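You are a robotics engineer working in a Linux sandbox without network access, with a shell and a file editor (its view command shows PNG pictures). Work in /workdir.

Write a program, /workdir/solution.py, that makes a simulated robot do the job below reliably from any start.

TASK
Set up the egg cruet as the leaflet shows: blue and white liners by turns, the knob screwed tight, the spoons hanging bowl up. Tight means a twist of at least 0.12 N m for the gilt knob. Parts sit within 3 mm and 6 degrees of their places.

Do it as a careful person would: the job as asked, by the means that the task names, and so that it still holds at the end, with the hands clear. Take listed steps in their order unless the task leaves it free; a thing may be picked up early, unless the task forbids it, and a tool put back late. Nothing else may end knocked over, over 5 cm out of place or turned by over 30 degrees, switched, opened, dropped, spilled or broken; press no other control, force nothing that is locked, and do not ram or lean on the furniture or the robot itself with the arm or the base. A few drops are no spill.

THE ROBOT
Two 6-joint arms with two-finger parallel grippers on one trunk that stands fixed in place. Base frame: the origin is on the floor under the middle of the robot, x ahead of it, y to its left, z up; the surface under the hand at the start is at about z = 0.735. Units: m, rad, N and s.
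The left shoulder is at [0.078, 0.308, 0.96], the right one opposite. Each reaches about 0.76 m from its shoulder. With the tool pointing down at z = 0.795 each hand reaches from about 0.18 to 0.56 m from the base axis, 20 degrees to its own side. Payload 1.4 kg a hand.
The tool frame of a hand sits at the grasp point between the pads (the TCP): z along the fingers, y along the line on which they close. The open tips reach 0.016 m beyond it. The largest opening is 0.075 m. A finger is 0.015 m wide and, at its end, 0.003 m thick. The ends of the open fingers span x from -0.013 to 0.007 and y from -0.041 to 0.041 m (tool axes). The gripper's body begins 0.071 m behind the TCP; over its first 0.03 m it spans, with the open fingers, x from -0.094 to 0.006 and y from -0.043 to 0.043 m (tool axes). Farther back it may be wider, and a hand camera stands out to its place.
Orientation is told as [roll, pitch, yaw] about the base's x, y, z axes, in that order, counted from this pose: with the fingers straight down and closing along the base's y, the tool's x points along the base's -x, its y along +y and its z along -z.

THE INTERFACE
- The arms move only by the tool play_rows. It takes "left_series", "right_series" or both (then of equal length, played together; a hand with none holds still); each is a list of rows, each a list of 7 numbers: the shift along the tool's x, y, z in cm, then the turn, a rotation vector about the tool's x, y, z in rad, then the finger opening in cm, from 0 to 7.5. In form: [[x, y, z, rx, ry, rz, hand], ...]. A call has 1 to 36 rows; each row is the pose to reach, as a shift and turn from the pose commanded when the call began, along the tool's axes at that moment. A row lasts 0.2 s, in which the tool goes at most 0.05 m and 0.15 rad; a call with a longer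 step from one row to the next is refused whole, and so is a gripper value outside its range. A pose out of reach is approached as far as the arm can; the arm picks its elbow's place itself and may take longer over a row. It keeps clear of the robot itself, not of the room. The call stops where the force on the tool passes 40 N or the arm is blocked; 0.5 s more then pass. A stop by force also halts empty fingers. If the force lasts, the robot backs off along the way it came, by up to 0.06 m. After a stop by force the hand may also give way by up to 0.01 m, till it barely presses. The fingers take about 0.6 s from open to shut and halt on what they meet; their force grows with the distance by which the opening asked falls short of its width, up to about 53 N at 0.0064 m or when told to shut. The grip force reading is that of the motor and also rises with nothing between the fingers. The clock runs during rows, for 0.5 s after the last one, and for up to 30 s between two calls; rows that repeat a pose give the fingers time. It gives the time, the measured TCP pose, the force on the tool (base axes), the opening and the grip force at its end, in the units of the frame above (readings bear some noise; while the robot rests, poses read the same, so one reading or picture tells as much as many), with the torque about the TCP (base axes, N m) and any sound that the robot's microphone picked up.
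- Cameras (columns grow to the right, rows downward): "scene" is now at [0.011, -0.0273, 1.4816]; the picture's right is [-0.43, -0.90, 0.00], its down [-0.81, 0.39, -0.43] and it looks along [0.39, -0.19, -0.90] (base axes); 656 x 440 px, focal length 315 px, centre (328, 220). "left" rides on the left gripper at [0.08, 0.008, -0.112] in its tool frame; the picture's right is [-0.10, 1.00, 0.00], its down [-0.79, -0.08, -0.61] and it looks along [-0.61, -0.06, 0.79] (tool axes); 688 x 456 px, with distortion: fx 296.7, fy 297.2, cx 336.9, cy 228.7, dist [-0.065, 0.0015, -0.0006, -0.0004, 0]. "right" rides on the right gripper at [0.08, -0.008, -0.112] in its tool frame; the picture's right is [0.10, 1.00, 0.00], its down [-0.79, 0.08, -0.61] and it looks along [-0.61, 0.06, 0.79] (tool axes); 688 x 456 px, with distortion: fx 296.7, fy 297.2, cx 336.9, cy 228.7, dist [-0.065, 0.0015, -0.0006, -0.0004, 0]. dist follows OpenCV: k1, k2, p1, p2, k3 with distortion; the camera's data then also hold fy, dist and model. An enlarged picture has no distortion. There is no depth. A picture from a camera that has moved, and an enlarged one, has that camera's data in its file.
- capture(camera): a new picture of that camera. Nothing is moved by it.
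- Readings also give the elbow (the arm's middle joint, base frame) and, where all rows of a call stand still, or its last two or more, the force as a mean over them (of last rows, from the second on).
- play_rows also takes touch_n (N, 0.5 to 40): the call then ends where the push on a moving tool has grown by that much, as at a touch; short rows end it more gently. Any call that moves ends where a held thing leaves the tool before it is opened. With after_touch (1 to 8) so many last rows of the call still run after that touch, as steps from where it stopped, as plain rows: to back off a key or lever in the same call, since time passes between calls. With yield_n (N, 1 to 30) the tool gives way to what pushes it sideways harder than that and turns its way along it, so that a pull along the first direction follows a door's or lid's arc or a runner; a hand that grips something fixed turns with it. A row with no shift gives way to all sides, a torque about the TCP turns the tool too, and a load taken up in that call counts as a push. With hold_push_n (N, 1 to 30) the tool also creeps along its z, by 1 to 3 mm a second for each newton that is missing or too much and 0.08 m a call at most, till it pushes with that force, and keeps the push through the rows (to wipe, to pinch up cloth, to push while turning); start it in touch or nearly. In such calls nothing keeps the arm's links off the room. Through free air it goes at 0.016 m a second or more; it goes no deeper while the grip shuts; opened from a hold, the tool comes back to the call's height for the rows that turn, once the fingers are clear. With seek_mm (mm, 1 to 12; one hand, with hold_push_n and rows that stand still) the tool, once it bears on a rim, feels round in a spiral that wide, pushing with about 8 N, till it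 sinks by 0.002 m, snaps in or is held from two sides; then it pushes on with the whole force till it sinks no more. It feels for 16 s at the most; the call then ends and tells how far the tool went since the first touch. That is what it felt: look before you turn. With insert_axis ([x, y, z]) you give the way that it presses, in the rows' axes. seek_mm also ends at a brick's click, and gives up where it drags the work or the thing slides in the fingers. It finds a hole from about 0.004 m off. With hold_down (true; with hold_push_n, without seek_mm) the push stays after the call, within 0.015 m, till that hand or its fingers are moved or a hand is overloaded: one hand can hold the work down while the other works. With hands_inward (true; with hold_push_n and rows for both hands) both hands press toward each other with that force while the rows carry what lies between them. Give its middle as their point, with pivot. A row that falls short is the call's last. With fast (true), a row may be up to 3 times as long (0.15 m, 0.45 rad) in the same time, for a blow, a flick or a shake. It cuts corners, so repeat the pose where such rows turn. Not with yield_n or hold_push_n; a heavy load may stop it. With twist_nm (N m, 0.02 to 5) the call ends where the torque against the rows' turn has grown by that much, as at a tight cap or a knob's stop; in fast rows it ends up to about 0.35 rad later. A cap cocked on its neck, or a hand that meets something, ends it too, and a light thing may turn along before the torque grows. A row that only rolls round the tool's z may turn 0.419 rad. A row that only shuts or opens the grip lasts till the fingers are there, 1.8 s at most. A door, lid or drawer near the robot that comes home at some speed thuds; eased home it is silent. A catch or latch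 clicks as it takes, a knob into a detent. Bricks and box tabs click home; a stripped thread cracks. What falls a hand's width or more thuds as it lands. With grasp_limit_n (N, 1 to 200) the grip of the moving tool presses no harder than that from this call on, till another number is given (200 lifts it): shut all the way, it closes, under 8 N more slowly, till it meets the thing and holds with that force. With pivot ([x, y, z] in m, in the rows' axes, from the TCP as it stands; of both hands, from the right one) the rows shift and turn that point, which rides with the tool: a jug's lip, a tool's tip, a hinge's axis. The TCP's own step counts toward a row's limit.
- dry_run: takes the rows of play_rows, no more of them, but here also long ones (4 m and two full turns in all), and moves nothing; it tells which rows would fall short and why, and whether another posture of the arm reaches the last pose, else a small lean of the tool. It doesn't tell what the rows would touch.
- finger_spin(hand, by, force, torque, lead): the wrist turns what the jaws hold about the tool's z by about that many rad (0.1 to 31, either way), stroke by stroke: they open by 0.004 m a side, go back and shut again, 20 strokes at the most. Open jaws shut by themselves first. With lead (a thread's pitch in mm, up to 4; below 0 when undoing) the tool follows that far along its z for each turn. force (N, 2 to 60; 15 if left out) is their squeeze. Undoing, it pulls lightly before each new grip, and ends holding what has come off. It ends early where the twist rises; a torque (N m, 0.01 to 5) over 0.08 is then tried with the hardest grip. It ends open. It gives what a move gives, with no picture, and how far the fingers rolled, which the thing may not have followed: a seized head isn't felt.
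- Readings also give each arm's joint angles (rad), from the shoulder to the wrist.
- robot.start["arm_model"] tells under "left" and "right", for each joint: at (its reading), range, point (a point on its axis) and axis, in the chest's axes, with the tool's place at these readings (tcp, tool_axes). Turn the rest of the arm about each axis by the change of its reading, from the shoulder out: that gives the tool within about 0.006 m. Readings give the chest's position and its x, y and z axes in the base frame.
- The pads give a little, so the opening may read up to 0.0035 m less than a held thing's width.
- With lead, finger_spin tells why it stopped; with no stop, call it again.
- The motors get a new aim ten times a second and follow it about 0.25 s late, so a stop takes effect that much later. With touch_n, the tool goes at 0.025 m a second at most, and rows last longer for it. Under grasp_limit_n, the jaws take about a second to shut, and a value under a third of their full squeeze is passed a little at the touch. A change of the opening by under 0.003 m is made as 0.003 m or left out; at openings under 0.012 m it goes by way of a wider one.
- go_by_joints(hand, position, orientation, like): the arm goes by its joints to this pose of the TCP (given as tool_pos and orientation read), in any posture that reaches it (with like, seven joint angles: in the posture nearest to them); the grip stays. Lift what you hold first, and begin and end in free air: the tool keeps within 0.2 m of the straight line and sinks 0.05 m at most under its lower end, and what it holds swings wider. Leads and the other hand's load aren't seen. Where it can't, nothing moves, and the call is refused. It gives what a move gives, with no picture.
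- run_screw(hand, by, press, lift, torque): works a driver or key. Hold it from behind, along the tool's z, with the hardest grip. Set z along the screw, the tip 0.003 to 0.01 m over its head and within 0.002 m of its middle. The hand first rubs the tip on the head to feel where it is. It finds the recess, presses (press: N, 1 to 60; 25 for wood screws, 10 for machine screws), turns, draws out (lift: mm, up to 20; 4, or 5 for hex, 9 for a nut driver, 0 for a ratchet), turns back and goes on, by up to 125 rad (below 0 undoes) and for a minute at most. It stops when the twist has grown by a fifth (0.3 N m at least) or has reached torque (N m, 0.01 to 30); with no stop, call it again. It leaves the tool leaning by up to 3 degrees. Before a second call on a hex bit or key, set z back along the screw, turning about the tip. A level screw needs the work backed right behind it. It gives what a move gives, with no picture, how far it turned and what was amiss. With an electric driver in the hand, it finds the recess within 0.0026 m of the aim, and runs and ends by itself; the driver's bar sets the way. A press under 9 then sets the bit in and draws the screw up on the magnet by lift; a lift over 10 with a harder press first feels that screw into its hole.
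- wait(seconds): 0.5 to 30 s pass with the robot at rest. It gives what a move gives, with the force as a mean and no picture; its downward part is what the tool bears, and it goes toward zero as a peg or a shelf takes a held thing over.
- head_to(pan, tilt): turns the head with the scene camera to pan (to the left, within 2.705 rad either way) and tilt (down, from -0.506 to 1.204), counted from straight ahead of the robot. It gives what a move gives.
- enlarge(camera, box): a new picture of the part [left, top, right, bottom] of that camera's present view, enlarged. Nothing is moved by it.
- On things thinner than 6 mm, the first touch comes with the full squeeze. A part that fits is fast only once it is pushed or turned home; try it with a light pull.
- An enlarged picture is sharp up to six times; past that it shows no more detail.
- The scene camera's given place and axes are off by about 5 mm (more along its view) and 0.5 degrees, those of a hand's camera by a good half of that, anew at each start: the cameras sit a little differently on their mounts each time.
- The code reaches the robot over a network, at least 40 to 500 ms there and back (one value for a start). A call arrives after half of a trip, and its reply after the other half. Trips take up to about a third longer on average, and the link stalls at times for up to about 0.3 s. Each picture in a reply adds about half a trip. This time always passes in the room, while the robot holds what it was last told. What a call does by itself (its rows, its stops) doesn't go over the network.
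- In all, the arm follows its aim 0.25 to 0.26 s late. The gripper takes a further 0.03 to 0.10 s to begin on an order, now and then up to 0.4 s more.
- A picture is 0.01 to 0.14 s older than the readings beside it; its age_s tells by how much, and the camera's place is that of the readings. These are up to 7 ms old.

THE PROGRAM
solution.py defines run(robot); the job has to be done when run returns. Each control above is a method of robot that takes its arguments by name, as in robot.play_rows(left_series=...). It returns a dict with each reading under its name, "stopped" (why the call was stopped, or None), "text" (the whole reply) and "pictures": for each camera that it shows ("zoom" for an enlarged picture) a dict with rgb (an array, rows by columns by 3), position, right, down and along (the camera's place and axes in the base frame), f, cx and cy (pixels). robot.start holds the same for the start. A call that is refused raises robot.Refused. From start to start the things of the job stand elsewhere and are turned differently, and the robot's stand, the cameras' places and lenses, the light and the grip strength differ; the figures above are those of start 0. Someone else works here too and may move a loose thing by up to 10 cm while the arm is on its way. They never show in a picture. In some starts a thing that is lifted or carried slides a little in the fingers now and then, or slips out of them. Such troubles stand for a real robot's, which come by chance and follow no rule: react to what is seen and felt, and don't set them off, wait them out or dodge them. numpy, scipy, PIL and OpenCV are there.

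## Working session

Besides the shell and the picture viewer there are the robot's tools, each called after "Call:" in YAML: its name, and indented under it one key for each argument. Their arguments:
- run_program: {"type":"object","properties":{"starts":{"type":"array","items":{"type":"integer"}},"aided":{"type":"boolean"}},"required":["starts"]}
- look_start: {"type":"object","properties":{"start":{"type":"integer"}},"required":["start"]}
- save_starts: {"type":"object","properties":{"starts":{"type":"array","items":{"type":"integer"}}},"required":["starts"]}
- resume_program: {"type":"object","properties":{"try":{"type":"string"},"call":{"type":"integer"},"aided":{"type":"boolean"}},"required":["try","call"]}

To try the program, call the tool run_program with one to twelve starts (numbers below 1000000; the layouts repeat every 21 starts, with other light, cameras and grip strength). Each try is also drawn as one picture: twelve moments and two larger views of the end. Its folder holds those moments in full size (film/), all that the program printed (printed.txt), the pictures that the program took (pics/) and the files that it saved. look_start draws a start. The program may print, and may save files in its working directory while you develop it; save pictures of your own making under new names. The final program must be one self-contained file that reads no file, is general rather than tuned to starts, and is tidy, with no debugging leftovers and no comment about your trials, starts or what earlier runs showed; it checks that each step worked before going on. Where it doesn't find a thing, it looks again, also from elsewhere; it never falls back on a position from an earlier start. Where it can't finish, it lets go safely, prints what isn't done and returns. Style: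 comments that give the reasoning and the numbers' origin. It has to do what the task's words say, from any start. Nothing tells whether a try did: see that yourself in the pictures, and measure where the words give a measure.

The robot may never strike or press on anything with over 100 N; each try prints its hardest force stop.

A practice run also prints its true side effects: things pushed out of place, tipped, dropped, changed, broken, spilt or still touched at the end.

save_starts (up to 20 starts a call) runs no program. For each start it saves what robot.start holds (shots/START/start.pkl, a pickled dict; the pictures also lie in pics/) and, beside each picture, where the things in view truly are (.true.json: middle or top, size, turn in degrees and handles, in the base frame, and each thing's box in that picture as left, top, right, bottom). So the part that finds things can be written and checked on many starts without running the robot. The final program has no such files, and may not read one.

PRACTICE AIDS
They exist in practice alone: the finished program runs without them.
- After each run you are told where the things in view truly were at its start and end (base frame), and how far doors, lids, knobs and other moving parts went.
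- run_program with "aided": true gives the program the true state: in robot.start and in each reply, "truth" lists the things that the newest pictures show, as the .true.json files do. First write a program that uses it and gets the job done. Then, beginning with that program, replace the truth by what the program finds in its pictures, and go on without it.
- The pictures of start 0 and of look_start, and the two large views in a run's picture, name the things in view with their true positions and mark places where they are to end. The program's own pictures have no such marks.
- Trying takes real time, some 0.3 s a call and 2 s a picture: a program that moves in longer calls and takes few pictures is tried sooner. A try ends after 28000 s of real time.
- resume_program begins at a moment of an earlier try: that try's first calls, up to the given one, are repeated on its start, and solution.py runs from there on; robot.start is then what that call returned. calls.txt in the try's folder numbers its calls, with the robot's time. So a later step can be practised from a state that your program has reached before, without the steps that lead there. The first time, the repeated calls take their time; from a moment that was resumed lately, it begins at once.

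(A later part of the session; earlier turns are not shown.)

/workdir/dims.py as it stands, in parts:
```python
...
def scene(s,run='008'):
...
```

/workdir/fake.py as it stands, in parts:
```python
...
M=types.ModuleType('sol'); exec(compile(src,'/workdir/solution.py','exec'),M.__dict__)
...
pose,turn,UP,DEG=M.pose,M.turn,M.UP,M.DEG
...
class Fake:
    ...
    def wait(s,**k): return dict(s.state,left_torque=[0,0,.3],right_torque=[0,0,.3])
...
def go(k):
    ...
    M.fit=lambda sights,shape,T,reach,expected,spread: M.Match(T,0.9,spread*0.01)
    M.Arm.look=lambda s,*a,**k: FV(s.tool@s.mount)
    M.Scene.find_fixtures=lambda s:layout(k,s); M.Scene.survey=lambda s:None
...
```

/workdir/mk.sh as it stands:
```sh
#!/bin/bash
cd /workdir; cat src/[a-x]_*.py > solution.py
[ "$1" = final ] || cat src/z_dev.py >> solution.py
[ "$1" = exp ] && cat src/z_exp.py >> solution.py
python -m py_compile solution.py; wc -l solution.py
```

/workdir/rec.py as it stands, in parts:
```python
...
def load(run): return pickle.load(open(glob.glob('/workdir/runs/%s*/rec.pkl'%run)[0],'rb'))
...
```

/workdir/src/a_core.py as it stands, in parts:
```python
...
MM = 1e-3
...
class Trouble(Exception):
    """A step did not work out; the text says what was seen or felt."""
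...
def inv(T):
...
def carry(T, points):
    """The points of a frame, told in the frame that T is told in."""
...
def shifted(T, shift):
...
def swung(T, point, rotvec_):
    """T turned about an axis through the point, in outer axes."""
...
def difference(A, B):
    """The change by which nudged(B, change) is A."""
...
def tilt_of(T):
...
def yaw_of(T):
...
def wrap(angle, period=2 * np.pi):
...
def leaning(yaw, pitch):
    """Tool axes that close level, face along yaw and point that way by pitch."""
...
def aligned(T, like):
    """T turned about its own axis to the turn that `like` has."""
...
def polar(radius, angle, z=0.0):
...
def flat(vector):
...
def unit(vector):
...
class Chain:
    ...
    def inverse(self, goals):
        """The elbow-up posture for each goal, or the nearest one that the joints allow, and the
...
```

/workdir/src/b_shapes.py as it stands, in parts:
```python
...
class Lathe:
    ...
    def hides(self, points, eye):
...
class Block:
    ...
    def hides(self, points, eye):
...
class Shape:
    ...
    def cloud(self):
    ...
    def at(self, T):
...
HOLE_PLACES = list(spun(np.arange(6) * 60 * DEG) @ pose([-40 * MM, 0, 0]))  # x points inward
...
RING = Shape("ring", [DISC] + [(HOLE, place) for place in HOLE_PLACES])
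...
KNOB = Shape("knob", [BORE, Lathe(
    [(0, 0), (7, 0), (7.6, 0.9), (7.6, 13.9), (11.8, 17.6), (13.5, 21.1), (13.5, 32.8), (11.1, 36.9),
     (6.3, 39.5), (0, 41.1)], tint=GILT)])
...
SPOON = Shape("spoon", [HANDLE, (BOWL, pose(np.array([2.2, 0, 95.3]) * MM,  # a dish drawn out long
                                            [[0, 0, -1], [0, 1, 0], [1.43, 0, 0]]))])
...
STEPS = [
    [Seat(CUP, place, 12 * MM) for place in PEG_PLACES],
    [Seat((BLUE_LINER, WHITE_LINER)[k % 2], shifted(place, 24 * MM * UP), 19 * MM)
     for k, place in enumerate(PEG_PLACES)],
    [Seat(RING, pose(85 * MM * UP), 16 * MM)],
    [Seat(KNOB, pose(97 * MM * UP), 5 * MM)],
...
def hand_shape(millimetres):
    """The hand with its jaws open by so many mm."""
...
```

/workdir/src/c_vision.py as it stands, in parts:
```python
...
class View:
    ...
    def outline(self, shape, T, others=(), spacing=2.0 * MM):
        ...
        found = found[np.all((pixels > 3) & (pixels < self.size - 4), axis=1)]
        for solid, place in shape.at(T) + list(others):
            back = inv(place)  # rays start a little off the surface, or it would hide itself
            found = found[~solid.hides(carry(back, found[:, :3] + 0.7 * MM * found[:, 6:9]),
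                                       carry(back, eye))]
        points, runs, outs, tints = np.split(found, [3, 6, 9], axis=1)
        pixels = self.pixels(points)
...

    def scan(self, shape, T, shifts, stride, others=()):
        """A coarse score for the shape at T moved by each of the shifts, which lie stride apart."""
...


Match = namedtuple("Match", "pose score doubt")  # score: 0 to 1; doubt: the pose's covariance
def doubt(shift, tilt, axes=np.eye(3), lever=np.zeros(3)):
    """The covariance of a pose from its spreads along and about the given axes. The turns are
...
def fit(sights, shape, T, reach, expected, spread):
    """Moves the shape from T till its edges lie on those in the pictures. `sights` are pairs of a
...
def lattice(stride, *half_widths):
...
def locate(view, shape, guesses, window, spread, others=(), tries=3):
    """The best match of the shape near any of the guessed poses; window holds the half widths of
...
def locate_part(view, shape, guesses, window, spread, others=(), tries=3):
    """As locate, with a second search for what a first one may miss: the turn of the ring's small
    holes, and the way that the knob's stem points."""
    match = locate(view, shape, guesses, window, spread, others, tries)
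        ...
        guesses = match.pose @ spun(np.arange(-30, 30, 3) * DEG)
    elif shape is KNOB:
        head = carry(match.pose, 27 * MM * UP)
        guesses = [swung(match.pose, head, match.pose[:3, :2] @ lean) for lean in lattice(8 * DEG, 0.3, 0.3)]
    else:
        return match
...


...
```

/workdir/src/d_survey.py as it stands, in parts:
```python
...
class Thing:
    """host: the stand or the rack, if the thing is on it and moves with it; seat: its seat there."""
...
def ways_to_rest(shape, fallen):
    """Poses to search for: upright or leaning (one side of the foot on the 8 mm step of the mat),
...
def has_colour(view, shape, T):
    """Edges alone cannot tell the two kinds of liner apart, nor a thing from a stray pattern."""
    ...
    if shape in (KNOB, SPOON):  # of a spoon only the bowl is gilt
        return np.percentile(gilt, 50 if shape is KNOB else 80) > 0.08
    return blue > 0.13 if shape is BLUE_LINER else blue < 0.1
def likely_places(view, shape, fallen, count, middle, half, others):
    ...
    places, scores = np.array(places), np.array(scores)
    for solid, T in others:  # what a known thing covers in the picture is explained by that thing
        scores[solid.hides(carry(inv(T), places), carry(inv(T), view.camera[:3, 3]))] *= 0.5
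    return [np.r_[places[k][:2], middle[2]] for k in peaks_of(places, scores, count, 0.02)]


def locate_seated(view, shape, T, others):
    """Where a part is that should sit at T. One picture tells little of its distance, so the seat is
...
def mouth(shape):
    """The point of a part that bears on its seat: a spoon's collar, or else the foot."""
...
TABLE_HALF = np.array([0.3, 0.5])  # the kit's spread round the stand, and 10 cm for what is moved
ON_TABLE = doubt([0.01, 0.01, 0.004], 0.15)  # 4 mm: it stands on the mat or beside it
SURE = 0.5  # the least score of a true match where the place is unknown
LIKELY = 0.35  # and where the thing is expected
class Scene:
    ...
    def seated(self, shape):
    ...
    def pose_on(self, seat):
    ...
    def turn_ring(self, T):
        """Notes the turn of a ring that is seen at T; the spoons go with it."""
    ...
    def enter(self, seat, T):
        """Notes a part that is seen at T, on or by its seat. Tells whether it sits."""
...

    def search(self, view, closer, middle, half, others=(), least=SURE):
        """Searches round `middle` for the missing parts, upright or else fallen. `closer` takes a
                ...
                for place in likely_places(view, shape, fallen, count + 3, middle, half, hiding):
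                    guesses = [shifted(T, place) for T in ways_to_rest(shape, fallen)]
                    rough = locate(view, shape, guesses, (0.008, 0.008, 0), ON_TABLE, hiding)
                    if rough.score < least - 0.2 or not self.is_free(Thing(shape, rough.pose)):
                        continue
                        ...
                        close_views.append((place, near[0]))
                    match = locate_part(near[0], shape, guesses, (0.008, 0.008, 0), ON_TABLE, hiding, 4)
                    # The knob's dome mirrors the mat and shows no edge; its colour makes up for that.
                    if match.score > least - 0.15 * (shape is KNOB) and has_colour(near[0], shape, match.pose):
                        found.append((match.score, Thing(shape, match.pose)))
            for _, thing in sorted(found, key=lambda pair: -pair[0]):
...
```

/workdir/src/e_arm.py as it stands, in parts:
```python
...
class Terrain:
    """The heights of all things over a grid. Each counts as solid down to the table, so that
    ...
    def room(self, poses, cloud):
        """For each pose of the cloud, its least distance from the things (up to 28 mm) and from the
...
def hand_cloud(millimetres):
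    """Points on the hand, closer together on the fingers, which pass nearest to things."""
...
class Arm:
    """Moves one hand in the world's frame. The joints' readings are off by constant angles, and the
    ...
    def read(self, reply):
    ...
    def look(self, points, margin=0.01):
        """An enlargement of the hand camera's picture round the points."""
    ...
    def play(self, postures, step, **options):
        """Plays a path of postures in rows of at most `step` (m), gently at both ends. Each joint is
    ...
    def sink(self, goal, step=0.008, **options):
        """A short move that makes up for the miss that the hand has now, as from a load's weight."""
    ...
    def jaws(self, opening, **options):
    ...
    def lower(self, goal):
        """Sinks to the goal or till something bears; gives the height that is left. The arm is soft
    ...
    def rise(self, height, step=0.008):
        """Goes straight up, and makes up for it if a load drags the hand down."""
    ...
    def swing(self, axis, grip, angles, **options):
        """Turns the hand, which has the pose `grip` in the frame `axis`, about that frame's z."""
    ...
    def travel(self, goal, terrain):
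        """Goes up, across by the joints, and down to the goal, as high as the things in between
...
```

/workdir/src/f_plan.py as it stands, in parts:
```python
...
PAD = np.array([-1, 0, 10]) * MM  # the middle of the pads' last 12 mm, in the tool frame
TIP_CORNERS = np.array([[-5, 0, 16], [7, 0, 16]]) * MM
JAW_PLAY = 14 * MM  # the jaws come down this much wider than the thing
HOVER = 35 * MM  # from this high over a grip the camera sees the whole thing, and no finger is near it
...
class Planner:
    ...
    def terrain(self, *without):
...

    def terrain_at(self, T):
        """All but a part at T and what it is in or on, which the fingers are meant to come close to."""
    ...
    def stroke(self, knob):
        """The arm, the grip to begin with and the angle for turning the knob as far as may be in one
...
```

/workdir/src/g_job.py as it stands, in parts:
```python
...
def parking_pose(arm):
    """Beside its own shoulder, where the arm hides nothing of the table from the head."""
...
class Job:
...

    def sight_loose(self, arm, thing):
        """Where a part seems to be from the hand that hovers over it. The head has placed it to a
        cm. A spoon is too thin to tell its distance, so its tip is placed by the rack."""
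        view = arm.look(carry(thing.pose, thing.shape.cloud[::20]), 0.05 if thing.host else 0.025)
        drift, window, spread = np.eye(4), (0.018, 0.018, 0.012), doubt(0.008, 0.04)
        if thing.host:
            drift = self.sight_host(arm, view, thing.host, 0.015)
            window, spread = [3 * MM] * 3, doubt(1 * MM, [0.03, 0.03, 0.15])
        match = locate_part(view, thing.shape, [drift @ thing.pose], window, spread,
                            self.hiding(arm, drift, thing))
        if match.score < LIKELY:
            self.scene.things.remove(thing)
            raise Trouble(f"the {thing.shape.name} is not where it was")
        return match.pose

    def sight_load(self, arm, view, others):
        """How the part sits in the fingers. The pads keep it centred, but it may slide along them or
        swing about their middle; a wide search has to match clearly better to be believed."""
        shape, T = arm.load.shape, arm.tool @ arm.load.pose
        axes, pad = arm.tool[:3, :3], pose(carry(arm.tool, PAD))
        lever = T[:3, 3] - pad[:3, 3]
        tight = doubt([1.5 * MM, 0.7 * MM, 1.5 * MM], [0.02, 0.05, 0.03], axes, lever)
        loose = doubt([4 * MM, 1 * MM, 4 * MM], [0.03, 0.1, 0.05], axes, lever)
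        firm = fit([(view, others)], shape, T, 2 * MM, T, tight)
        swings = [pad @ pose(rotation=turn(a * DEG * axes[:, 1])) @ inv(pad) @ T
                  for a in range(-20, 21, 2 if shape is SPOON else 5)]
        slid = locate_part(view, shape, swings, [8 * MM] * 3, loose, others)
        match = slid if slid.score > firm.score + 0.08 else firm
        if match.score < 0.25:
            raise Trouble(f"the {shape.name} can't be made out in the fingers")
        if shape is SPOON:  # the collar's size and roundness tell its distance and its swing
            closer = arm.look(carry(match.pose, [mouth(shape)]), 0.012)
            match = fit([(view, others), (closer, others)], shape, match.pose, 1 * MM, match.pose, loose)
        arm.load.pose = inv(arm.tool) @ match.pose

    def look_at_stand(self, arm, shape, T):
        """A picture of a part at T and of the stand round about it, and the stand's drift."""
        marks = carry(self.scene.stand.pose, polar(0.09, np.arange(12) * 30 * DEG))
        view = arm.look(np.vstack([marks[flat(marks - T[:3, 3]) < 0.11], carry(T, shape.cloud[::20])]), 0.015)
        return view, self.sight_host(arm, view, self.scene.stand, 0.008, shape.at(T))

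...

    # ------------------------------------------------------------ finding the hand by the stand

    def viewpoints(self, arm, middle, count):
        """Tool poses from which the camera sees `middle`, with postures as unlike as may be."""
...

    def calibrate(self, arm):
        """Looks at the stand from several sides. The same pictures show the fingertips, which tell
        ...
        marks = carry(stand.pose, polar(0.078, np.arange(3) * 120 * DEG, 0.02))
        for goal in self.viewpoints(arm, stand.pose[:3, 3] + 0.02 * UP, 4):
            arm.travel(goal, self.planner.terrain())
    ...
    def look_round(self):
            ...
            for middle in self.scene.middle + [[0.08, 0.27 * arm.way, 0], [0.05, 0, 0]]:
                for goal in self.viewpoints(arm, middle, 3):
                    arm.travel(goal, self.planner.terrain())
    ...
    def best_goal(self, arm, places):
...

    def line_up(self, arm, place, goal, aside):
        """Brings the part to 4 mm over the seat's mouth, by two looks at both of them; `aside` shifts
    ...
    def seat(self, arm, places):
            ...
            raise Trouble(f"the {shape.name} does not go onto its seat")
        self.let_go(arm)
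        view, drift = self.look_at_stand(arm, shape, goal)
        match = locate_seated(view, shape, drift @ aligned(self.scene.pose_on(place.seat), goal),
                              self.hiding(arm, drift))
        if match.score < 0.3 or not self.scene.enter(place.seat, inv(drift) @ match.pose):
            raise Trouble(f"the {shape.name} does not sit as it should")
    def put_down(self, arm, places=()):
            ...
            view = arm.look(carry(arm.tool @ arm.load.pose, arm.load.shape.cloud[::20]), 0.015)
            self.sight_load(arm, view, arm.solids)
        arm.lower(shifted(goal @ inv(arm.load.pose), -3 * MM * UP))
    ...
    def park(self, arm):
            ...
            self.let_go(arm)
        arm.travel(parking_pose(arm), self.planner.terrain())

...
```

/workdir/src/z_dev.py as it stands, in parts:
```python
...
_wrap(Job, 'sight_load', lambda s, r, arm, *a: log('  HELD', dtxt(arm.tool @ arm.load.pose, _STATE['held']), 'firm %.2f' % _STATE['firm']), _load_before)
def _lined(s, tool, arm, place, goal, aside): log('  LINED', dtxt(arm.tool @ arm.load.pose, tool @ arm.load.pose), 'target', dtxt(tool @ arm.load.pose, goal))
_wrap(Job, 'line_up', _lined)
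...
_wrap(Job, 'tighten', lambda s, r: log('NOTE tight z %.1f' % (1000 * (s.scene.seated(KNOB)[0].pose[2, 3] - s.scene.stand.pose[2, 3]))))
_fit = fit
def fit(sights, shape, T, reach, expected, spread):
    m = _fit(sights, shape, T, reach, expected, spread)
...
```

```bash
cd /workdir && python - <<'E'
def edit(p,*pairs):
    s=open(p).read()
    for a,b in pairs:
        assert s.count(a)==1,(p,a,s.count(a))
        s=s.replace(a,b)
    open(p,'w').write(s)
def between(p,a,b,new):
    s=open(p).read(); i=s.index(a); j=s.index(b,i); open(p,'w').write(s[:i]+new+s[j:])
edit('src/c_vision.py',('''    elif shape is KNOB:
        head = carry(match.pose, 27 * MM * UP)
        guesses = [swung(match.pose, head, match.pose[:3, :2] @ lean) for lean in lattice(8 * DEG, 0.3, 0.3)]
''','''    elif shape is KNOB and tilt_of(match.pose) > 45 * DEG:
        head = carry(match.pose, 27 * MM * UP)
        guesses = [swung(match.pose, head, a * DEG * UP) for a in range(-20, 21, 4)]
'''),("holes, and the way that the knob's stem points.","holes, and the way that a lying knob points."),
('''    def scan(self''','''    def covered(self, points, others):
        """Which of the points are hidden by any of the (solid, pose) pairs."""
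        hidden = np.zeros(len(points), bool)
        for solid, place in others:
            hidden |= solid.hides(carry(inv(place), points), carry(inv(place), self.camera[:3, 3]))
        return hidden

    def scan(self'''),
('''        for solid, place in shape.at(T) + list(others):
            back = inv(place)  # rays start a little off the surface, or it would hide itself
            found = found[~solid.hides(carry(back, found[:, :3] + 0.7 * MM * found[:, 6:9]),
                                       carry(back, eye))]
''','''        lifted = found[:, :3] + 0.7 * MM * found[:, 6:9]  # off the surface, or it would hide itself
        found = found[~self.covered(lifted, shape.at(T) + list(others))]
'''))
edit('src/d_survey.py',
("return np.percentile(gilt, 50 if shape is KNOB else 80) > 0.08","return np.percentile(gilt, 60 if shape is KNOB else 80) > 0.07"),
('''    for solid, T in others:  # what a known thing covers in the picture is explained by that thing
        scores[solid.hides(carry(inv(T), places), carry(inv(T), view.camera[:3, 3]))] *= 0.5
''','''    scores[view.covered(places, others)] *= 0.5  # what a known thing covers is likely that thing
'''),
('''def locate_seated(''','''def locate_resting(view, shape, fallen, place, others, window=(0.008, 0.008, 0)):
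    """How a part rests near a place; the score is 0 if its colour is wrong or if it would be mostly
    hidden. An upright knob has much the outline of a lying one, so either gets a search of its own."""
    ways = [shifted(T, place) for T in ways_to_rest(shape, fallen)]
    match = max((locate_part(view, shape, group, window, ON_TABLE[shape is KNOB], others, 4)
                 for group in ([ways[:1], ways[1:]] if shape is KNOB else [ways])),
                key=lambda option: option.score)
    in_sight = view.covered(carry(match.pose, shape.cloud[::20]), others).mean() < 0.5
    return match._replace(score=match.score * in_sight * has_colour(view, shape, match.pose))


def locate_seated('''),
('''ON_TABLE = doubt([0.01, 0.01, 0.004], 0.15)  # 4 mm: it stands on the mat or beside it
''',''),
('''def locate_resting(view, shape, fallen, place, others, window=(0.008, 0.008, 0)):''','''def locate_resting(view, shape, fallen, place, others, window=(0.008, 0.008, 0), tries=4):'''),
('''    match = max((locate_part(view, shape, group, window, ON_TABLE[shape is KNOB], others, 4)
''','''    lean = 0.05 if shape is KNOB else 0.15  # an outline without rims tells too little of it
    spread = doubt([0.01, 0.01, 0.004], [lean, lean, 0.15])  # 4 mm: on the mat or beside it
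    match = max((locate_part(view, shape, group, window, spread, others, tries)
'''),
('''                    guesses = [shifted(T, place) for T in ways_to_rest(shape, fallen)]
                    rough = locate(view, shape, guesses, (0.008, 0.008, 0), ON_TABLE, hiding)
''','''                    rough = locate_resting(view, shape, fallen, place, hiding, tries=2)
'''),
('''                    match = locate_part(near[0], shape, guesses, (0.008, 0.008, 0), ON_TABLE, hiding, 4)
                    # The knob's dome mirrors the mat and shows no edge; its colour makes up for that.
                    if match.score > least - 0.15 * (shape is KNOB) and has_colour(near[0], shape, match.pose):
''','''                    match = locate_resting(near[0], shape, fallen, place, hiding)
                    if match.score > (LIKELY if shape is KNOB else SURE):  # its colour is proof too
'''),
("def search(self, view, closer, middle, half, others=(), least=SURE):","def search(self, view, closer, middle, half, others=()):"),
("if rough.score < least - 0.2 or","if rough.score < SURE - 0.2 or"))
edit('src/f_plan.py',('''    def terrain_at(self, T):''','''    def terrain_for(self, arm):
        """All things, and the other hand."""
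        hands = [Thing(hand_shape(60), other.tool) for other in self.arms if other is not arm]
        return Terrain(self.scene.things + hands, self.scene.middle[2])

    def terrain_at(self, T):'''))
p='src/g_job.py'
between(p,'    def sight_loose(','    # ------------------------------------------------------------ finding the hand','''    def sight_loose(self, arm, thing):
        """Where a part seems to be from the hand that hovers over it. The head has placed it to a
        cm. A spoon is too thin to tell its distance, so its tip is placed by the rack."""
        shape = thing.shape
        view = arm.look(carry(thing.pose, shape.cloud[::20]), 0.05 if thing.host else 0.025)
        drift, window, spread = np.eye(4), (0.018, 0.018, 0.012), doubt(0.008, 0.04)
        if thing.host:
            drift = self.sight_host(arm, view, thing.host, 0.015)
            window, spread = [3 * MM] * 3, doubt(1 * MM, [0.03, 0.03, 0.15])
        others = self.hiding(arm, drift, thing)
        match = locate_part(view, shape, [drift @ thing.pose], window, spread, others)
        if shape is KNOB:  # the head may have mistaken how it rests
            other = locate_resting(view, shape, False, np.r_[thing.middle[:2], self.scene.middle[2]],
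                                   others, window)
            if other.score > max(match.score + 0.08, LIKELY) and tilt_of(inv(other.pose) @ match.pose) > 0.4:
                thing.pose, thing.score = other.pose, 0.0
                raise Trouble("the knob does not lie as it seemed to")
        if match.score < LIKELY:
            self.scene.things.remove(thing)
            raise Trouble(f"the {shape.name} is not where it was")
        return match.pose

    def sight_load(self, arm, own, side=None):
        """How the part sits in the fingers, by the hand's own sight and perhaps one from the side. The
        pads keep it centred, but it may slide along them or swing about their middle; a wide search
        has to match clearly better to be believed."""
        shape, T = arm.load.shape, arm.tool @ arm.load.pose
        axes, pad = arm.tool[:3, :3], carry(arm.tool, PAD)
        tight = doubt([1.5 * MM, 0.7 * MM, 1.5 * MM], [0.02, 0.05, 0.03], axes, T[:3, 3] - pad)
        loose = doubt([4 * MM, 1 * MM, 4 * MM], [0.03, 0.1, 0.05], axes, T[:3, 3] - pad)
        firm = fit([own], shape, T, 2 * MM, T, tight)
        swings = [swung(T, pad, a * DEG * axes[:, 1]) for a in range(-24, 25, 2 if shape is SPOON else 4)]
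        slid = locate_part(own[0], shape, swings, [8 * MM] * 3, loose, own[1])
        match = slid if slid.score > firm.score + 0.08 else firm
        if side:
            match = fit_across(own, side, shape, match.pose, loose)
        if match.score < 0.25:
            raise Trouble(f"the {shape.name} can't be made out in the fingers")
        arm.load.pose = inv(arm.tool) @ match.pose

    def look_at_stand(self, arm, shape, T, others=()):
        """A picture of a part at T and of the stand round about it, and the stand's drift."""
        marks = carry(self.scene.stand.pose, polar(0.09, np.arange(12) * 30 * DEG))
        view = arm.look(np.vstack([marks[flat(marks - T[:3, 3]) < 0.11], carry(T, shape.cloud[::20])]), 0.015)
        return view, self.sight_host(arm, view, self.scene.stand, 0.008, shape.at(T) + list(others))

    def sight_ring(self, arm, drift, others):
        """The seated ring has a mm or so and some degrees of play. Gives its pose as the hand sees it."""
        ring = self.scene.seated(RING)[0]
        seen = drift @ ring.pose
        match = locate_part(arm.look(carry(seen, RING.cloud[::20]), 0.005), RING, [seen], [2 * MM] * 3,
                            doubt(1 * MM, [0.01, 0.01, 0.1]), self.hiding(arm, drift, ring) + others)
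        if match.score < LIKELY:
            raise Trouble(f"the {arm.side} hand can't make out the ring")
        return match.pose

    def sight_seat(self, arm, helper, goal):
        """Looks at the held part and its seat together, and gives `goal` as this hand sees it. The
        helper's picture is tied to this hand's by the ring, or else by the stand."""
        shape, T, side = arm.load.shape, arm.tool @ arm.load.pose, None
        view, drift = self.look_at_stand(arm, shape, T)
        by_ring = shape in (KNOB, SPOON)
        mark = self.sight_ring(arm, drift, shape.at(T)) if by_ring else drift
        if helper:
            seen = self.look_at_stand(helper, shape, T, arm.solids)[1]
            if by_ring:
                seen = self.sight_ring(helper, seen, shape.at(T) + arm.solids)
            closer = helper.look(carry(seen @ inv(mark) @ T, shape.cloud[::20]), 0.01)
            closer.camera = mark @ inv(seen) @ closer.camera
            side = closer, self.hiding(arm, drift) + helper.solids
        self.sight_load(arm, (view, self.hiding(arm, drift)), side)
        goal = drift @ goal
        if shape is SPOON:
            self.scene.turn_ring(inv(drift) @ mark)
            holes = carry(mark, [place[:3, 3] + 5 * MM * UP for place in HOLE_PLACES])
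            return shifted(goal, min(holes - carry(goal, mouth(shape)), key=flat))
        return goal

''')
between(p,'    def viewpoints(','    def calibrate(','''    def viewpoints(self, arm, middle, slants, distances):
        """Tool poses, clear of all things, from which the camera sees `middle` at these slants from
        the upright, between or beyond the fingertips."""
        poses = []
        for heading, pitch, slant, far in product(np.arange(24) * 15 * DEG, range(0, 51, 10), slants, distances):
            if 8 < slant - pitch < 38:
                R = leaning(heading, pitch * DEG)
                eye = middle + far * polar(-np.sin(slant * DEG), heading, np.cos(slant * DEG))
                poses.append(pose(eye - R @ arm.mount[:3, 3], R))
        poses = np.array(poses)
        q, reserve = arm.chain.inverse(poses)
        poses = poses[(reserve > 0.01) & (np.abs(q[:, 5]) < 2) & (poses[:, 2, 3] > self.scene.middle[2] + 0.09)]
        return poses[self.planner.terrain_for(arm).room(poses, hand_cloud(75)) > 0.027]

    def varied_viewpoints(self, arm, middle, count):
        """Postures as unlike as may be, and the highest first: the hand's place may still be unsure."""
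        poses = self.viewpoints(arm, middle, (35, 45, 55), (0.27, 0.31, 0.35))
        q = arm.chain.inverse(poses)[0] * [1, 1, 1, 1, 1, 0.4]
        chosen = list(np.argsort(poses[:, 2, 3])[-1:])
        while len(chosen) < min(count, len(poses)):
            chosen.append(np.argmax(np.linalg.norm(q[:, None] - q[chosen], axis=2).min(1)))
        return poses[chosen]

    def call_helper(self, arm):
        """Brings the other hand, on its own side of this one, to where its camera sees the held part
        across this hand's line of sight. Gives that arm, or None if there is no such place."""
        helper, T = self.arms[arm is self.arms[0]], arm.tool @ arm.load.pose
        middle = carry(T, 0.5 * arm.load.shape.middle)
        poses = self.viewpoints(helper, middle, (50, 60, 70), (0.28, 0.33, 0.39, 0.46))
        wrists = (poses @ pose(WRIST))[:, :3, 3] - carry(arm.tool, WRIST)
        sights = (poses @ helper.mount)[:, :3, 3] - middle
        across = np.abs(unit(sights) @ arm.tool[:3, 1])
        hidden = [self.covered_share(middle + sight, arm) for sight in sights]
        merit = across * (1 - np.array(hidden)) / np.linalg.norm(sights, axis=1) ** 0.5
        merit *= (across > 0.35) & (wrists[:, 1] * helper.way > 0.15)
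        if not merit.any():
            return None
        helper.opening = 0.075
        helper.travel(poses[np.argmax(merit)], self.planner.terrain_for(helper))
        return helper

''')
edit(p,('''        hidden = [self.covered_share(middle + sight, arm) for sight in sights]
        merit = across * (1 - np.array(hidden)) / np.linalg.norm(sights, axis=1) ** 0.5
''','''        merit = across / np.linalg.norm(sights, axis=1) ** 0.5
'''),("self.viewpoints(arm, stand.pose[:3, 3] + 0.02 * UP, 4)","self.varied_viewpoints(arm, stand.pose[:3, 3] + 0.02 * UP, 4)"),
("self.viewpoints(arm, middle, 3)","self.varied_viewpoints(arm, middle, 3)"),
("self.sight_load(arm, view, arm.solids)","self.sight_load(arm, (view, arm.solids))"),
("arm.travel(parking_pose(arm), self.planner.terrain())","arm.travel(parking_pose(arm), self.planner.terrain_for(arm))"))
between(p,'    def line_up(','        self.let_go(arm)\n        view, drift','''    def line_up(self, arm, helper, place, goal, aside):
        """Brings the part to 4 mm over the seat's mouth, by two looks at both of them; `aside` shifts
        it along the line of sight. Gives the tool's pose with the part seated."""
        for gap in (10 * MM, 6 * MM):
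            target = self.sight_seat(arm, helper, goal)
            target = shifted(target, aside * unit((target - arm.tool @ arm.mount)[:3, 3] * [1, 1, 0]))
            tool = target @ inv(arm.load.pose)
            if np.linalg.norm(difference(tool, arm.tool)[3:]) > 12 * DEG:
                raise Trouble(f"the {arm.load.shape.name} has turned in the fingers")
            arm.sink(shifted(tool, (place.entry + gap) * UP), 0.003)
        for gap in (5 * MM, 4 * MM):  # the joints' friction leaves a miss that they can read
            if flat((arm.tool @ arm.load.pose - target)[:3, 3]) > 0.8 * MM:
                arm.sink(shifted(tool, (place.entry + gap) * UP), 0.003)
        return tool

    def insert(self, arm, helper, place, goal, aside):
        """One try to bring the part home, and 1.5 mm beyond so that it bears. A spoon first goes in by
        10 mm only, and the cameras make sure that its stem is in the hole. At the end it is led to
        where the hole belongs, which draws the ring back if that has turned."""
        tool, depth = self.line_up(arm, helper, place, goal, aside), min(place.entry, 20 * MM)
        if arm.load.shape is SPOON:
            if arm.lower(shifted(tool, (place.entry - 10 * MM) * UP)) > 6 * MM:
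                return False
            target = self.sight_seat(arm, helper, goal)
            if flat(carry(inv(arm.tool @ arm.load.pose) @ target, mouth(SPOON))) > 4 * MM:
                return False
            tool = target @ inv(arm.load.pose)
        home = arm.lower(shifted(tool, -1.5 * MM * UP)) - 1.5 * MM < max(0.5 * depth, 4 * MM)
        if home and arm.load.shape is SPOON and abs(self.scene.play) > 2 * DEG:
            back = self.scene.stand.pose @ place.seat.place - self.scene.pose_on(place.seat)
            arm.sink(shifted(tool, 1.3 * back[:3, 3]), 0.002)
        return home

    def seat(self, arm, places):
        """Sets the held part on one of the seats and sees that it sits. The knob and the spoons fit too
        closely for one camera, and any part that has missed its seat gets the second one too."""
        shape, (place, goal) = arm.load.shape, self.best_goal(arm, places)
        if place is None:
            raise Trouble(f"the {shape.name} is held so that it can't be brought to its place")
        above, self.scene.last_seat = shifted(goal, (place.entry + 0.018) * UP), place.seat
        arm.travel(above @ inv(arm.load.pose), self.planner.terrain())
        helper = None
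        for k, aside in enumerate(np.array([0, 0, 2.5, -2.5]) * MM):  # pictures tell distance worst
            if not helper and (k or shape in (KNOB, SPOON)):
                helper = self.call_helper(arm)
            if self.insert(arm, helper, place, goal, aside):
                break
            arm.rise((above - arm.tool @ arm.load.pose)[2, 3])
        else:
            raise Trouble(f"the {shape.name} does not go onto its seat")
''')
edit(p,('''        view, drift = self.look_at_stand(arm, shape, goal)
        match = locate_seated(''','''        view, drift = self.look_at_stand(arm, shape, goal)
        if shape is SPOON:
            self.scene.turn_ring(inv(drift) @ self.sight_ring(arm, drift, shape.at(drift @ goal)))
        match = locate_seated('''))
edit('src/f_plan.py',('''JAW_PLAY = 14''','''WRIST = np.array([-44, 0, -220]) * MM
JAW_PLAY = 14'''))
edit('src/z_dev.py',("def _lined(s, tool, arm, place, goal, aside)","def _lined(s, tool, arm, helper, place, goal, aside)"),
("_fit = fit\n","""_across = fit_across
def fit_across(first, second, shape, T, spread):
    m = _across(first, second, shape, T, spread); v = second[0]
    _REC.append(dict(n=_STATE['n'], jpg=cv2.imencode('.jpg', v.picture['rgb'], [1, 97, cv2.IMWRITE_JPEG_SAMPLING_FACTOR, cv2.IMWRITE_JPEG_SAMPLING_FACTOR_444])[1], lens={k: v.picture[k] for k in ('f', 'cx', 'cy')}, camera=v.camera.copy(), name=shape.name, hand=True,
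                     pieces=[(_REG.get(id(s)), P) for s, P in shape.pieces], guesses=np.array([T]), others=[(_REG.get(id(s)), P) for s, P in second[1]], pose=m.pose, score=m.score, tag='across', spread=spread))
    log('  #%d ACROSS %.2f' % (len(_REC) - 1, m.score), dtxt(m.pose, T)); return m
_wrap(Job, 'call_helper', lambda s, r, arm: log('  HELPER', r and 'across %.2f far %.2f' % (abs(unit((r.tool @ r.mount - arm.tool @ arm.load.pose)[:3, 3]) @ arm.tool[:3, 1]), np.linalg.norm((r.tool @ r.mount - arm.tool @ arm.load.pose)[:3, 3]))) or r or log('NOTE no helper'))
_fit = fit
"""))
edit('fake.py',("    M.Arm.look=","    M.fit_across=lambda a,b,shape,T,spread: M.Match(T,0.9,spread*0.01); M.locate_resting=lambda *a,**k: M.Match(np.eye(4),0,None)\n    M.Arm.look="))
E
cat > src/z_exp.py <<'E'
def experiment(robot):
    job = Job(robot)
    job.prepare(); job.fill(STEPS[2]); job.screw_on(STEPS[3]); job.fill(STEPS[4])
E
./mk.sh && time python fake.py 4 | tail; grep -h "HELPER\|NOTE" /tmp/log.txt
```

```text
1965 solution.py
The cruet is set up.
4 3517
[189    17] NOTE put down
[202    18]   HELPER across 0.90 far 0.28
[236    19] NOTE wait 0.3 0.3
[238    19] NOTE tight z 97.0
[246    21]   HELPER across 0.89 far 0.29
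[263    24]   HELPER across 0.79 far 0.35
[279    26]   HELPER across 0.87 far 0.29
[296    28]   HELPER across 0.87 far 0.35
[315    29]   HELPER across 0.89 far 0.30
[331    30]   HELPER across 0.78 far 0.34
[341    30] NOTE The cruet is set up.
real	0m30.099s
user	0m54.434s
sys	0m1.392s
```

```bash
cd /workdir && cat > ed.py <<'E'
def edit(p,*pairs):
    p='/workdir/'+p; s=open(p).read()
    for a,b in pairs:
        assert s.count(a)==1,(p,a,s.count(a))
        s=s.replace(a,b)
    open(p,'w').write(s)
def between(p,a,b,new):
    p='/workdir/'+p; s=open(p).read(); i=s.index(a); j=s.index(b,i); open(p,'w').write(s[:i]+new+s[j:])
E
python - <<'E'
from ed import *
between('src/g_job.py','    def grip_knob(','    # ------------------------------------------------------------ the whole','''    def grip_knob(self, arm, grip):
        """Looks where the knob is now and takes hold of it, so lightly that the pads slip at about
        0.1 N m. Gives its pose as the hand sees it, and how far it has sunk on its thread."""
        knob = self.scene.seated(KNOB)[0]
        view, drift = self.look_at_stand(arm, KNOB, knob.pose)
        match = locate_seated(view, KNOB, drift @ knob.pose, self.hiding(arm, drift, knob))
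        self.scene.things.remove(knob)
        if match.score < 0.3 or not self.scene.enter(knob.seat, aligned(inv(drift) @ match.pose, knob.pose)):
            raise Trouble("the knob is not on its thread")
        T = self.scene.seated(KNOB)[0].pose
        if arm.lower(drift @ T @ grip) > 6 * MM:
            raise Trouble("the fingers met something on their way down to the knob")
        arm.jaws(0, grasp_limit_n=12)
        return drift @ T, (self.scene.pose_on(knob.seat) - T)[2, 3]

    def draw_tight(self, arm, axis, grip):
        """Turns on by a few degrees in ever firmer grips, which limit the twist by slipping. 0.12 N m
        are asked for, and the wrist's friction may add 0.07 to the reading."""
        for k, squeeze in enumerate((22, 26, 30, 34)):
            arm.jaws(0, grasp_limit_n=squeeze)
            arm.swing(axis, grip, np.array([-3.5, -7]) * DEG - 7 * k * DEG)
            if self.robot.wait(seconds=1)[arm.side + "_torque"][2] > 0.21:
                return True
        return False

    def tighten(self):
        """Runs the knob down its six turns (6 mm) of thread, stroke by stroke, and draws it tight where
        the twist rises. Higher up such a rise is the wrist's friction or a crossed thread."""
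        arm, grip, sweep = self.planner.stroke(self.scene.seated(KNOB)[0])
        arm.opening = wide = 27 * MM + JAW_PLAY
        arm.travel(shifted(self.scene.seated(KNOB)[0].pose @ grip, HOVER * UP), self.planner.terrain())
        met, turned = False, 0.0
        while turned < 9 * 2 * np.pi and not self.tight:
            axis, sunk = self.grip_knob(arm, grip)
            if sunk < 0.5 * MM and turned > 3.5 * 2 * np.pi:
                self.scene.seated(KNOB)[0].seat = None
                raise Trouble("the knob's thread does not take")
            if sunk > 3.5 * MM and (met or turned > 7 * 2 * np.pi):
                met, self.tight = False, self.draw_tight(arm, axis, grip)
            else:
                met = bool(arm.swing(axis, grip, np.linspace(0, -sweep, 30), twist_nm=0.1))
            angle = wrap(yaw_of(inv(axis) @ arm.tool @ inv(grip)) + np.pi / 2) - np.pi / 2
            turned += max(-angle, 1.0)
            arm.jaws(wide)
            if not self.tight:
                arm.swing(axis, grip, np.linspace(angle, 0, 30))
        arm.rise(HOVER)
        if not self.tight:
            raise Trouble("the knob does not get tight")

''')
E
./mk.sh exp
```

```text
1976 solution.py
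```

Call:
run_program:
  starts: [3,4,12,14]

```text
start 3: the program ran to its end; ended at 1068 s after 526 calls; force stops 2, the hardest at 41 N; side effects: none; picture: runs/023_start3/film.png
truly, at the start (base frame, m): silver egg cup middle [0.444, 0.102, 0.764], turned 15.0 degrees; blue china liner middle [0.324, 0.109, 0.76], turned 127.0 degrees; silver egg cup middle [0.548, -0.102, 0.764], turned 166.0 degrees; white china liner middle [0.284, 0.229, 0.76], turned 112.0 degrees; silver egg cup middle [0.577, 0.302, 0.76], turned -148.0 degrees; blue china liner middle [0.426, 0.264, 0.76], turned -15.0 degrees; silver egg cup middle [0.262, -0.201, 0.764], turned -27.0 degrees; white china liner middle [0.369, -0.242, 0.76], turned 139.0 degrees; silver egg cup middle [0.35, 0.337, 0.764], turned 80.0 degrees; blue china liner middle [0.375, -0.305, 0.76], turned -90.0 degrees; silver egg cup middle [0.285, -0.311, 0.764], turned 125.0 degrees; white china liner middle [0.375, -0.387, 0.76], turned -90.0 degrees; spoon ring middle [0.545, -0.219, 0.752], turned -5.0 degrees; egg spoon middle [0.499, 0.057, 0.798], turned -90.0 degrees; egg spoon middle [0.499, 0.107, 0.798], turned -90.0 degrees; egg spoon middle [0.499, 0.157, 0.798], turned -90.0 degrees
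truly, at the end (base frame, m): silver egg cup middle [0.452, 0.12, 0.764], turned 17.0 degrees; blue china liner middle [0.332, 0.124, 0.76], turned 128.0 degrees; silver egg cup middle [0.56, -0.082, 0.764], turned 167.0 degrees; white china liner middle [0.289, 0.243, 0.76], turned 113.0 degrees; silver egg cup middle [0.583, 0.314, 0.76], turned -168.0 degrees; blue china liner middle [0.431, 0.281, 0.76], turned -13.0 degrees; silver egg cup middle [0.276, -0.187, 0.764], turned -26.0 degrees; white china liner middle [0.36, -0.263, 0.76], turned 134.0 degrees; silver egg cup middle [0.353, 0.353, 0.764], turned 81.0 degrees; blue china liner middle [0.392, -0.288, 0.76], turned -86.0 degrees; silver egg cup middle [0.305, -0.282, 0.764], turned 137.0 degrees; white china liner middle [0.43, -0.302, 0.76], turned -24.0 degrees; spoon ring middle [0.318, -0.403, 0.852], turned -119.0 degrees; egg spoon middle [0.508, 0.077, 0.798], turned -89.0 degrees; egg spoon middle [0.507, 0.127, 0.798], turned -89.0 degrees; egg spoon middle [0.506, 0.177, 0.798], turned -89.0 degrees
Trying again: the knob is not where it was.
Trying again: the knob is not on its thread.
Trying again: the knob can't be made out in the fingers.
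Trying again: the knob is not where it was.
Trying again: the knob is not where it was.
Trying again: the knob is not where it was.
Trying again: the knob is not where it was.
Trying again: the knob is not where it was.
Trying again: the knob is not on its thread.
Trying again: the knob can't be made out in the fingers.
Trying again: the right hand was stopped on its way (stopped in row 18 (right hand): the force on the tool passed its limit at 40 N (the readings are from after the stop); the commanded pose is now the measured one).
Trying again: the knob is not where it was.
Trying again: the knob is not where it was.
Trying again: the knob is not where it was.
Trying again: the knob is not where it was.
Trying again: no knob is to be seen.
Trying again: the knob is not where it was.
Trying again: the knob is not where it was.
  File "solution.py", line 1907, in g
    r = f(self, *a, **k)
  File "solution.py", line 1624, in take
    seen = self.sight_loose(arm, thing)
  File "solution.py", line 1478, in sight_loose
    raise Trouble(f"the {shape.name} is not where it was")
<run_path>.Trouble: the knob is not where it was

start 4: the program ran to its end; ended at 454 s after 240 calls; force stops 0; side effects: none; picture: runs/023_start4/film.png
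truly, at the start (base frame, m): silver egg cup middle [0.335, -0.033, 0.764], turned -90.0 degrees; blue china liner middle [0.459, -0.011, 0.76], turned 91.0 degrees; silver egg cup middle [0.424, -0.369, 0.764], turned -65.0 degrees; white china liner middle [0.431, 0.092, 0.76], turned 55.0 degrees; silver egg cup middle [0.357, 0.079, 0.764], turned 155.0 degrees; blue china liner middle [0.486, 0.163, 0.76], turned -5.0 degrees; silver egg cup middle [0.406, -0.461, 0.764], turned 129.0 degrees; white china liner middle [0.507, -0.35, 0.76], turned 147.0 degrees; silver egg cup middle [0.361, 0.168, 0.764], turned -31.0 degrees; blue china liner middle [0.485, -0.473, 0.76], turned 127.0 degrees; silver egg cup middle [0.335, -0.537, 0.764], turned -90.0 degrees; white china liner middle [0.425, -0.537, 0.76], turned -90.0 degrees; spoon ring middle [0.629, -0.471, 0.75], turned 22.0 degrees; egg spoon middle [0.549, -0.093, 0.798], turned -90.0 degrees; egg spoon middle [0.549, -0.043, 0.798], turned -90.0 degrees; egg spoon middle [0.549, 0.007, 0.798], turned -90.0 degrees
truly, at the end (base frame, m): silver egg cup middle [0.335, -0.033, 0.764], turned -90.0 degrees; blue china liner middle [0.459, -0.011, 0.76], turned 91.0 degrees; white china liner middle [0.431, 0.092, 0.76], turned 55.0 degrees; silver egg cup middle [0.357, 0.079, 0.764], turned 155.0 degrees; blue china liner middle [0.486, 0.163, 0.76], turned -5.0 degrees; white china liner middle [0.507, -0.35, 0.76], turned 147.0 degrees; silver egg cup middle [0.361, 0.168, 0.764], turned -31.0 degrees; silver egg cup middle [0.335, -0.537, 0.764], turned -90.0 degrees; white china liner middle [0.425, -0.537, 0.76], turned -90.0 degrees; spoon ring middle [0.42, -0.203, 0.852], turned 35.0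 degrees; egg spoon middle [0.549, -0.093, 0.798], turned -90.0 degrees; egg spoon middle [0.549, -0.043, 0.798], turned -90.0 degrees; egg spoon middle [0.549, 0.007, 0.798], turned -90.0 degrees; egg spoon middle [0.549, 0.057, 0.798], turned -90.0 degrees; egg spoon middle [0.549, 0.107, 0.798], turned -90.0 degrees; egg spoon middle [0.549, 0.157, 0.798], turned -90.0 degrees
Trying again: the knob is not on its thread.
Trying again: the knob can't be made out in the fingers.
Trying again: the knob is not where it was.
Trying again: the knob is not where it was.
Trying again: the knob is not where it was.
Trying again: the knob is not where it was.
Trying again: the knob is not where it was.
Trying again: the knob is not where it was.
Trying again: the knob is not where it was.
  File "solution.py", line 1907, in g
    r = f(self, *a, **k)
  File "solution.py", line 1624, in take
    seen = self.sight_loose(arm, thing)
  File "solution.py", line 1478, in sight_loose
    raise Trouble(f"the {shape.name} is not where it was")
<run_path>.Trouble: the knob is not where it was

start 12: the program ran to its end; ended at 758 s after 357 calls; force stops 1, the hardest at 44 N; side effects: none; picture: runs/023_start12/film.png
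truly, at the start (base frame, m): silver egg cup middle [0.292, 0.002, 0.764], turned -133.0 degrees; blue china liner middle [0.375, 0.07, 0.76], turned -128.0 degrees; silver egg cup middle [0.235, -0.323, 0.764], turned -90.0 degrees; white china liner middle [0.382, 0.141, 0.76], turned -14.0 degrees; silver egg cup middle [0.39, 0.0, 0.764], turned -18.0 degrees; blue china liner middle [0.239, 0.222, 0.76], turned -88.0 degrees; silver egg cup middle [0.495, -0.374, 0.764], turned 139.0 degrees; white china liner middle [0.308, -0.328, 0.76], turned -127.0 degrees; silver egg cup middle [0.205, 0.132, 0.764], turned 176.0 degrees; blue china liner middle [0.325, -0.405, 0.76], turned -90.0 degrees; silver egg cup middle [0.201, -0.418, 0.764], turned -44.0 degrees; white china liner middle [0.325, -0.487, 0.76], turned -90.0 degrees; spoon ring middle [0.536, -0.199, 0.75], turned -111.0 degrees; egg spoon middle [0.449, -0.043, 0.798], turned -90.0 degrees; egg spoon middle [0.449, 0.007, 0.798], turned -90.0 degrees; egg spoon middle [0.449, 0.057, 0.798], turned -90.0 degrees
truly, at the end (base frame, m): silver egg cup middle [0.292, 0.002, 0.764], turned -133.0 degrees; blue china liner middle [0.375, 0.07, 0.76], turned -128.0 degrees; silver egg cup middle [0.235, -0.323, 0.764], turned -90.0 degrees; white china liner middle [0.382, 0.141, 0.76], turned -13.0 degrees; silver egg cup middle [0.39, 0.0, 0.764], turned -18.0 degrees; blue china liner middle [0.239, 0.222, 0.76], turned -87.0 degrees; silver egg cup middle [0.495, -0.374, 0.764], turned 139.0 degrees; white china liner middle [0.308, -0.328, 0.76], turned -127.0 degrees; silver egg cup middle [0.205, 0.132, 0.764], turned 176.0 degrees; blue china liner middle [0.325, -0.405, 0.76], turned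 -90.0 degrees; silver egg cup middle [0.203, -0.407, 0.764], turned -41.0 degrees; white china liner middle [0.344, -0.479, 0.76], turned -78.0 degrees; spoon ring middle [0.231, -0.528, 0.852], turned 124.0 degrees; egg spoon middle [0.449, -0.043, 0.798], turned -90.0 degrees; egg spoon middle [0.449, 0.007, 0.798], turned -90.0 degrees; egg spoon middle [0.449, 0.057, 0.798], turned -90.0 degrees
Trying again: the knob does not lie as it seemed to.
Trying again: the knob has slipped out of the fingers.
Trying again: the knob is not on its thread.
Trying again: the knob is not on its thread.
Trying again: the knob is not where it was.
Trying again: the knob is not on its thread.
Trying again: the right hand can't make out the stand.
Trying again: the right hand was stopped on its way (stopped in row 18 (right hand): the force on the tool passed its limit at 44 N (the readings are from after the stop); the commanded pose is now the measured one).
Trying again: the knob has slipped out of the fingers.
Trying again: no knob is to be seen.
   ~~~~~~~~~~~~~~~~^^^^^^^
  File "solution.py", line 1736, in move_a_part
    plan = self.planner.next_move(seats, 0.3 * max(self.troubles - 1, 0))
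  File "solution.py", line 1391, in next_move
    raise NotFound(f"no {seats[0].shape.name} is to be seen")
<run_path>.NotFound: no knob is to be seen

start 14: the program ran to its end; ended at 1617 s after 805 calls; force stops 0; side effects: none; picture: runs/023_start14/film.png
truly, at the start (base frame, m): silver egg cup middle [0.385, 0.067, 0.764], turned -90.0 degrees; blue china liner middle [0.519, 0.094, 0.76], turned -52.0 degrees; silver egg cup middle [0.385, -0.273, 0.764], turned -90.0 degrees; white china liner middle [0.438, 0.161, 0.76], turned -131.0 degrees; silver egg cup middle [0.369, 0.128, 0.764], turned -93.0 degrees; blue china liner middle [0.552, 0.202, 0.76], turned -72.0 degrees; silver egg cup middle [0.385, -0.355, 0.764], turned -90.0 degrees; white china liner middle [0.52, -0.268, 0.76], turned 171.0 degrees; silver egg cup middle [0.372, 0.285, 0.764], turned -71.0 degrees; blue china liner middle [0.486, -0.35, 0.76], turned -60.0 degrees; silver egg cup middle [0.322, -0.437, 0.756], turned -107.0 degrees; white china liner middle [0.513, -0.422, 0.76], turned 150.0 degrees; spoon ring middle [0.623, -0.297, 0.752], turned 161.0 degrees; egg spoon middle [0.599, 0.007, 0.798], turned -90.0 degrees; egg spoon middle [0.599, 0.057, 0.798], turned -90.0 degrees; egg spoon middle [0.599, 0.107, 0.798], turned -90.0 degrees
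truly, at the end (base frame, m): silver egg cup middle [0.385, 0.067, 0.764], turned -90.0 degrees; blue china liner middle [0.519, 0.094, 0.76], turned -52.0 degrees; silver egg cup middle [0.385, -0.273, 0.764], turned -90.0 degrees; white china liner middle [0.438, 0.161, 0.76], turned -131.0 degrees; silver egg cup middle [0.369, 0.128, 0.764], turned -93.0 degrees; blue china liner middle [0.552, 0.202, 0.76], turned -72.0 degrees; silver egg cup middle [0.385, -0.355, 0.764], turned -90.0 degrees; white china liner middle [0.52, -0.268, 0.76], turned 171.0 degrees; silver egg cup middle [0.372, 0.285, 0.764], turned -71.0 degrees; blue china liner middle [0.486, -0.35, 0.76], turned -60.0 degrees; silver egg cup middle [0.322, -0.437, 0.756], turned -107.0 degrees; white china liner middle [0.513, -0.422, 0.76], turned 150.0 degrees; spoon ring middle [0.47, -0.103, 0.852], turned -150.0 degrees; egg spoon middle [0.599, 0.007, 0.798], turned -90.0 degrees; egg spoon middle [0.599, 0.057, 0.798], turned -90.0 degrees; egg spoon middle [0.599, 0.107, 0.798], turned -90.0 degrees
Trying again: the knob is not on its thread.
Trying again: the knob can't be made out in the fingers.
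Trying again: the knob does not sit as it should.
Trying again: the knob is not where it was.
Trying again: the knob can't be made out in the fingers.
Trying again: the knob is not on its thread.
Trying again: the knob can't be made out in the fingers.
Trying again: the knob is not where it was.
Trying again: the knob does not sit as it should.
Trying again: the knob can't be made out in the fingers.
Trying again: the knob is not on its thread.
Trying again: the knob is not where it was.
Trying again: no knob is to be seen.
Trying again: the knob has turned in the fingers.
Trying again: the knob is not on its thread.
Trying again: the knob is not where it was.
Trying again: no knob is to be seen.
Trying again: the knob is not where it was.
Trying again: no knob is to be seen.
^^^^^^^^^^^^^^^^^^^^^^^^^^^^^^^^^^^^^^^^^^^^^^^^^^^^^^^^^^^^^^^^^^^^^^^^^^^^^^^^^^^^
                 lambda: self.tight)
                 ^^^^^^^^^^^^^^^^^^^
  File "solution.py", line 1827, in persist
    raise Trouble("it does not get any further")
<run_path>.Trouble: it does not get any further
```

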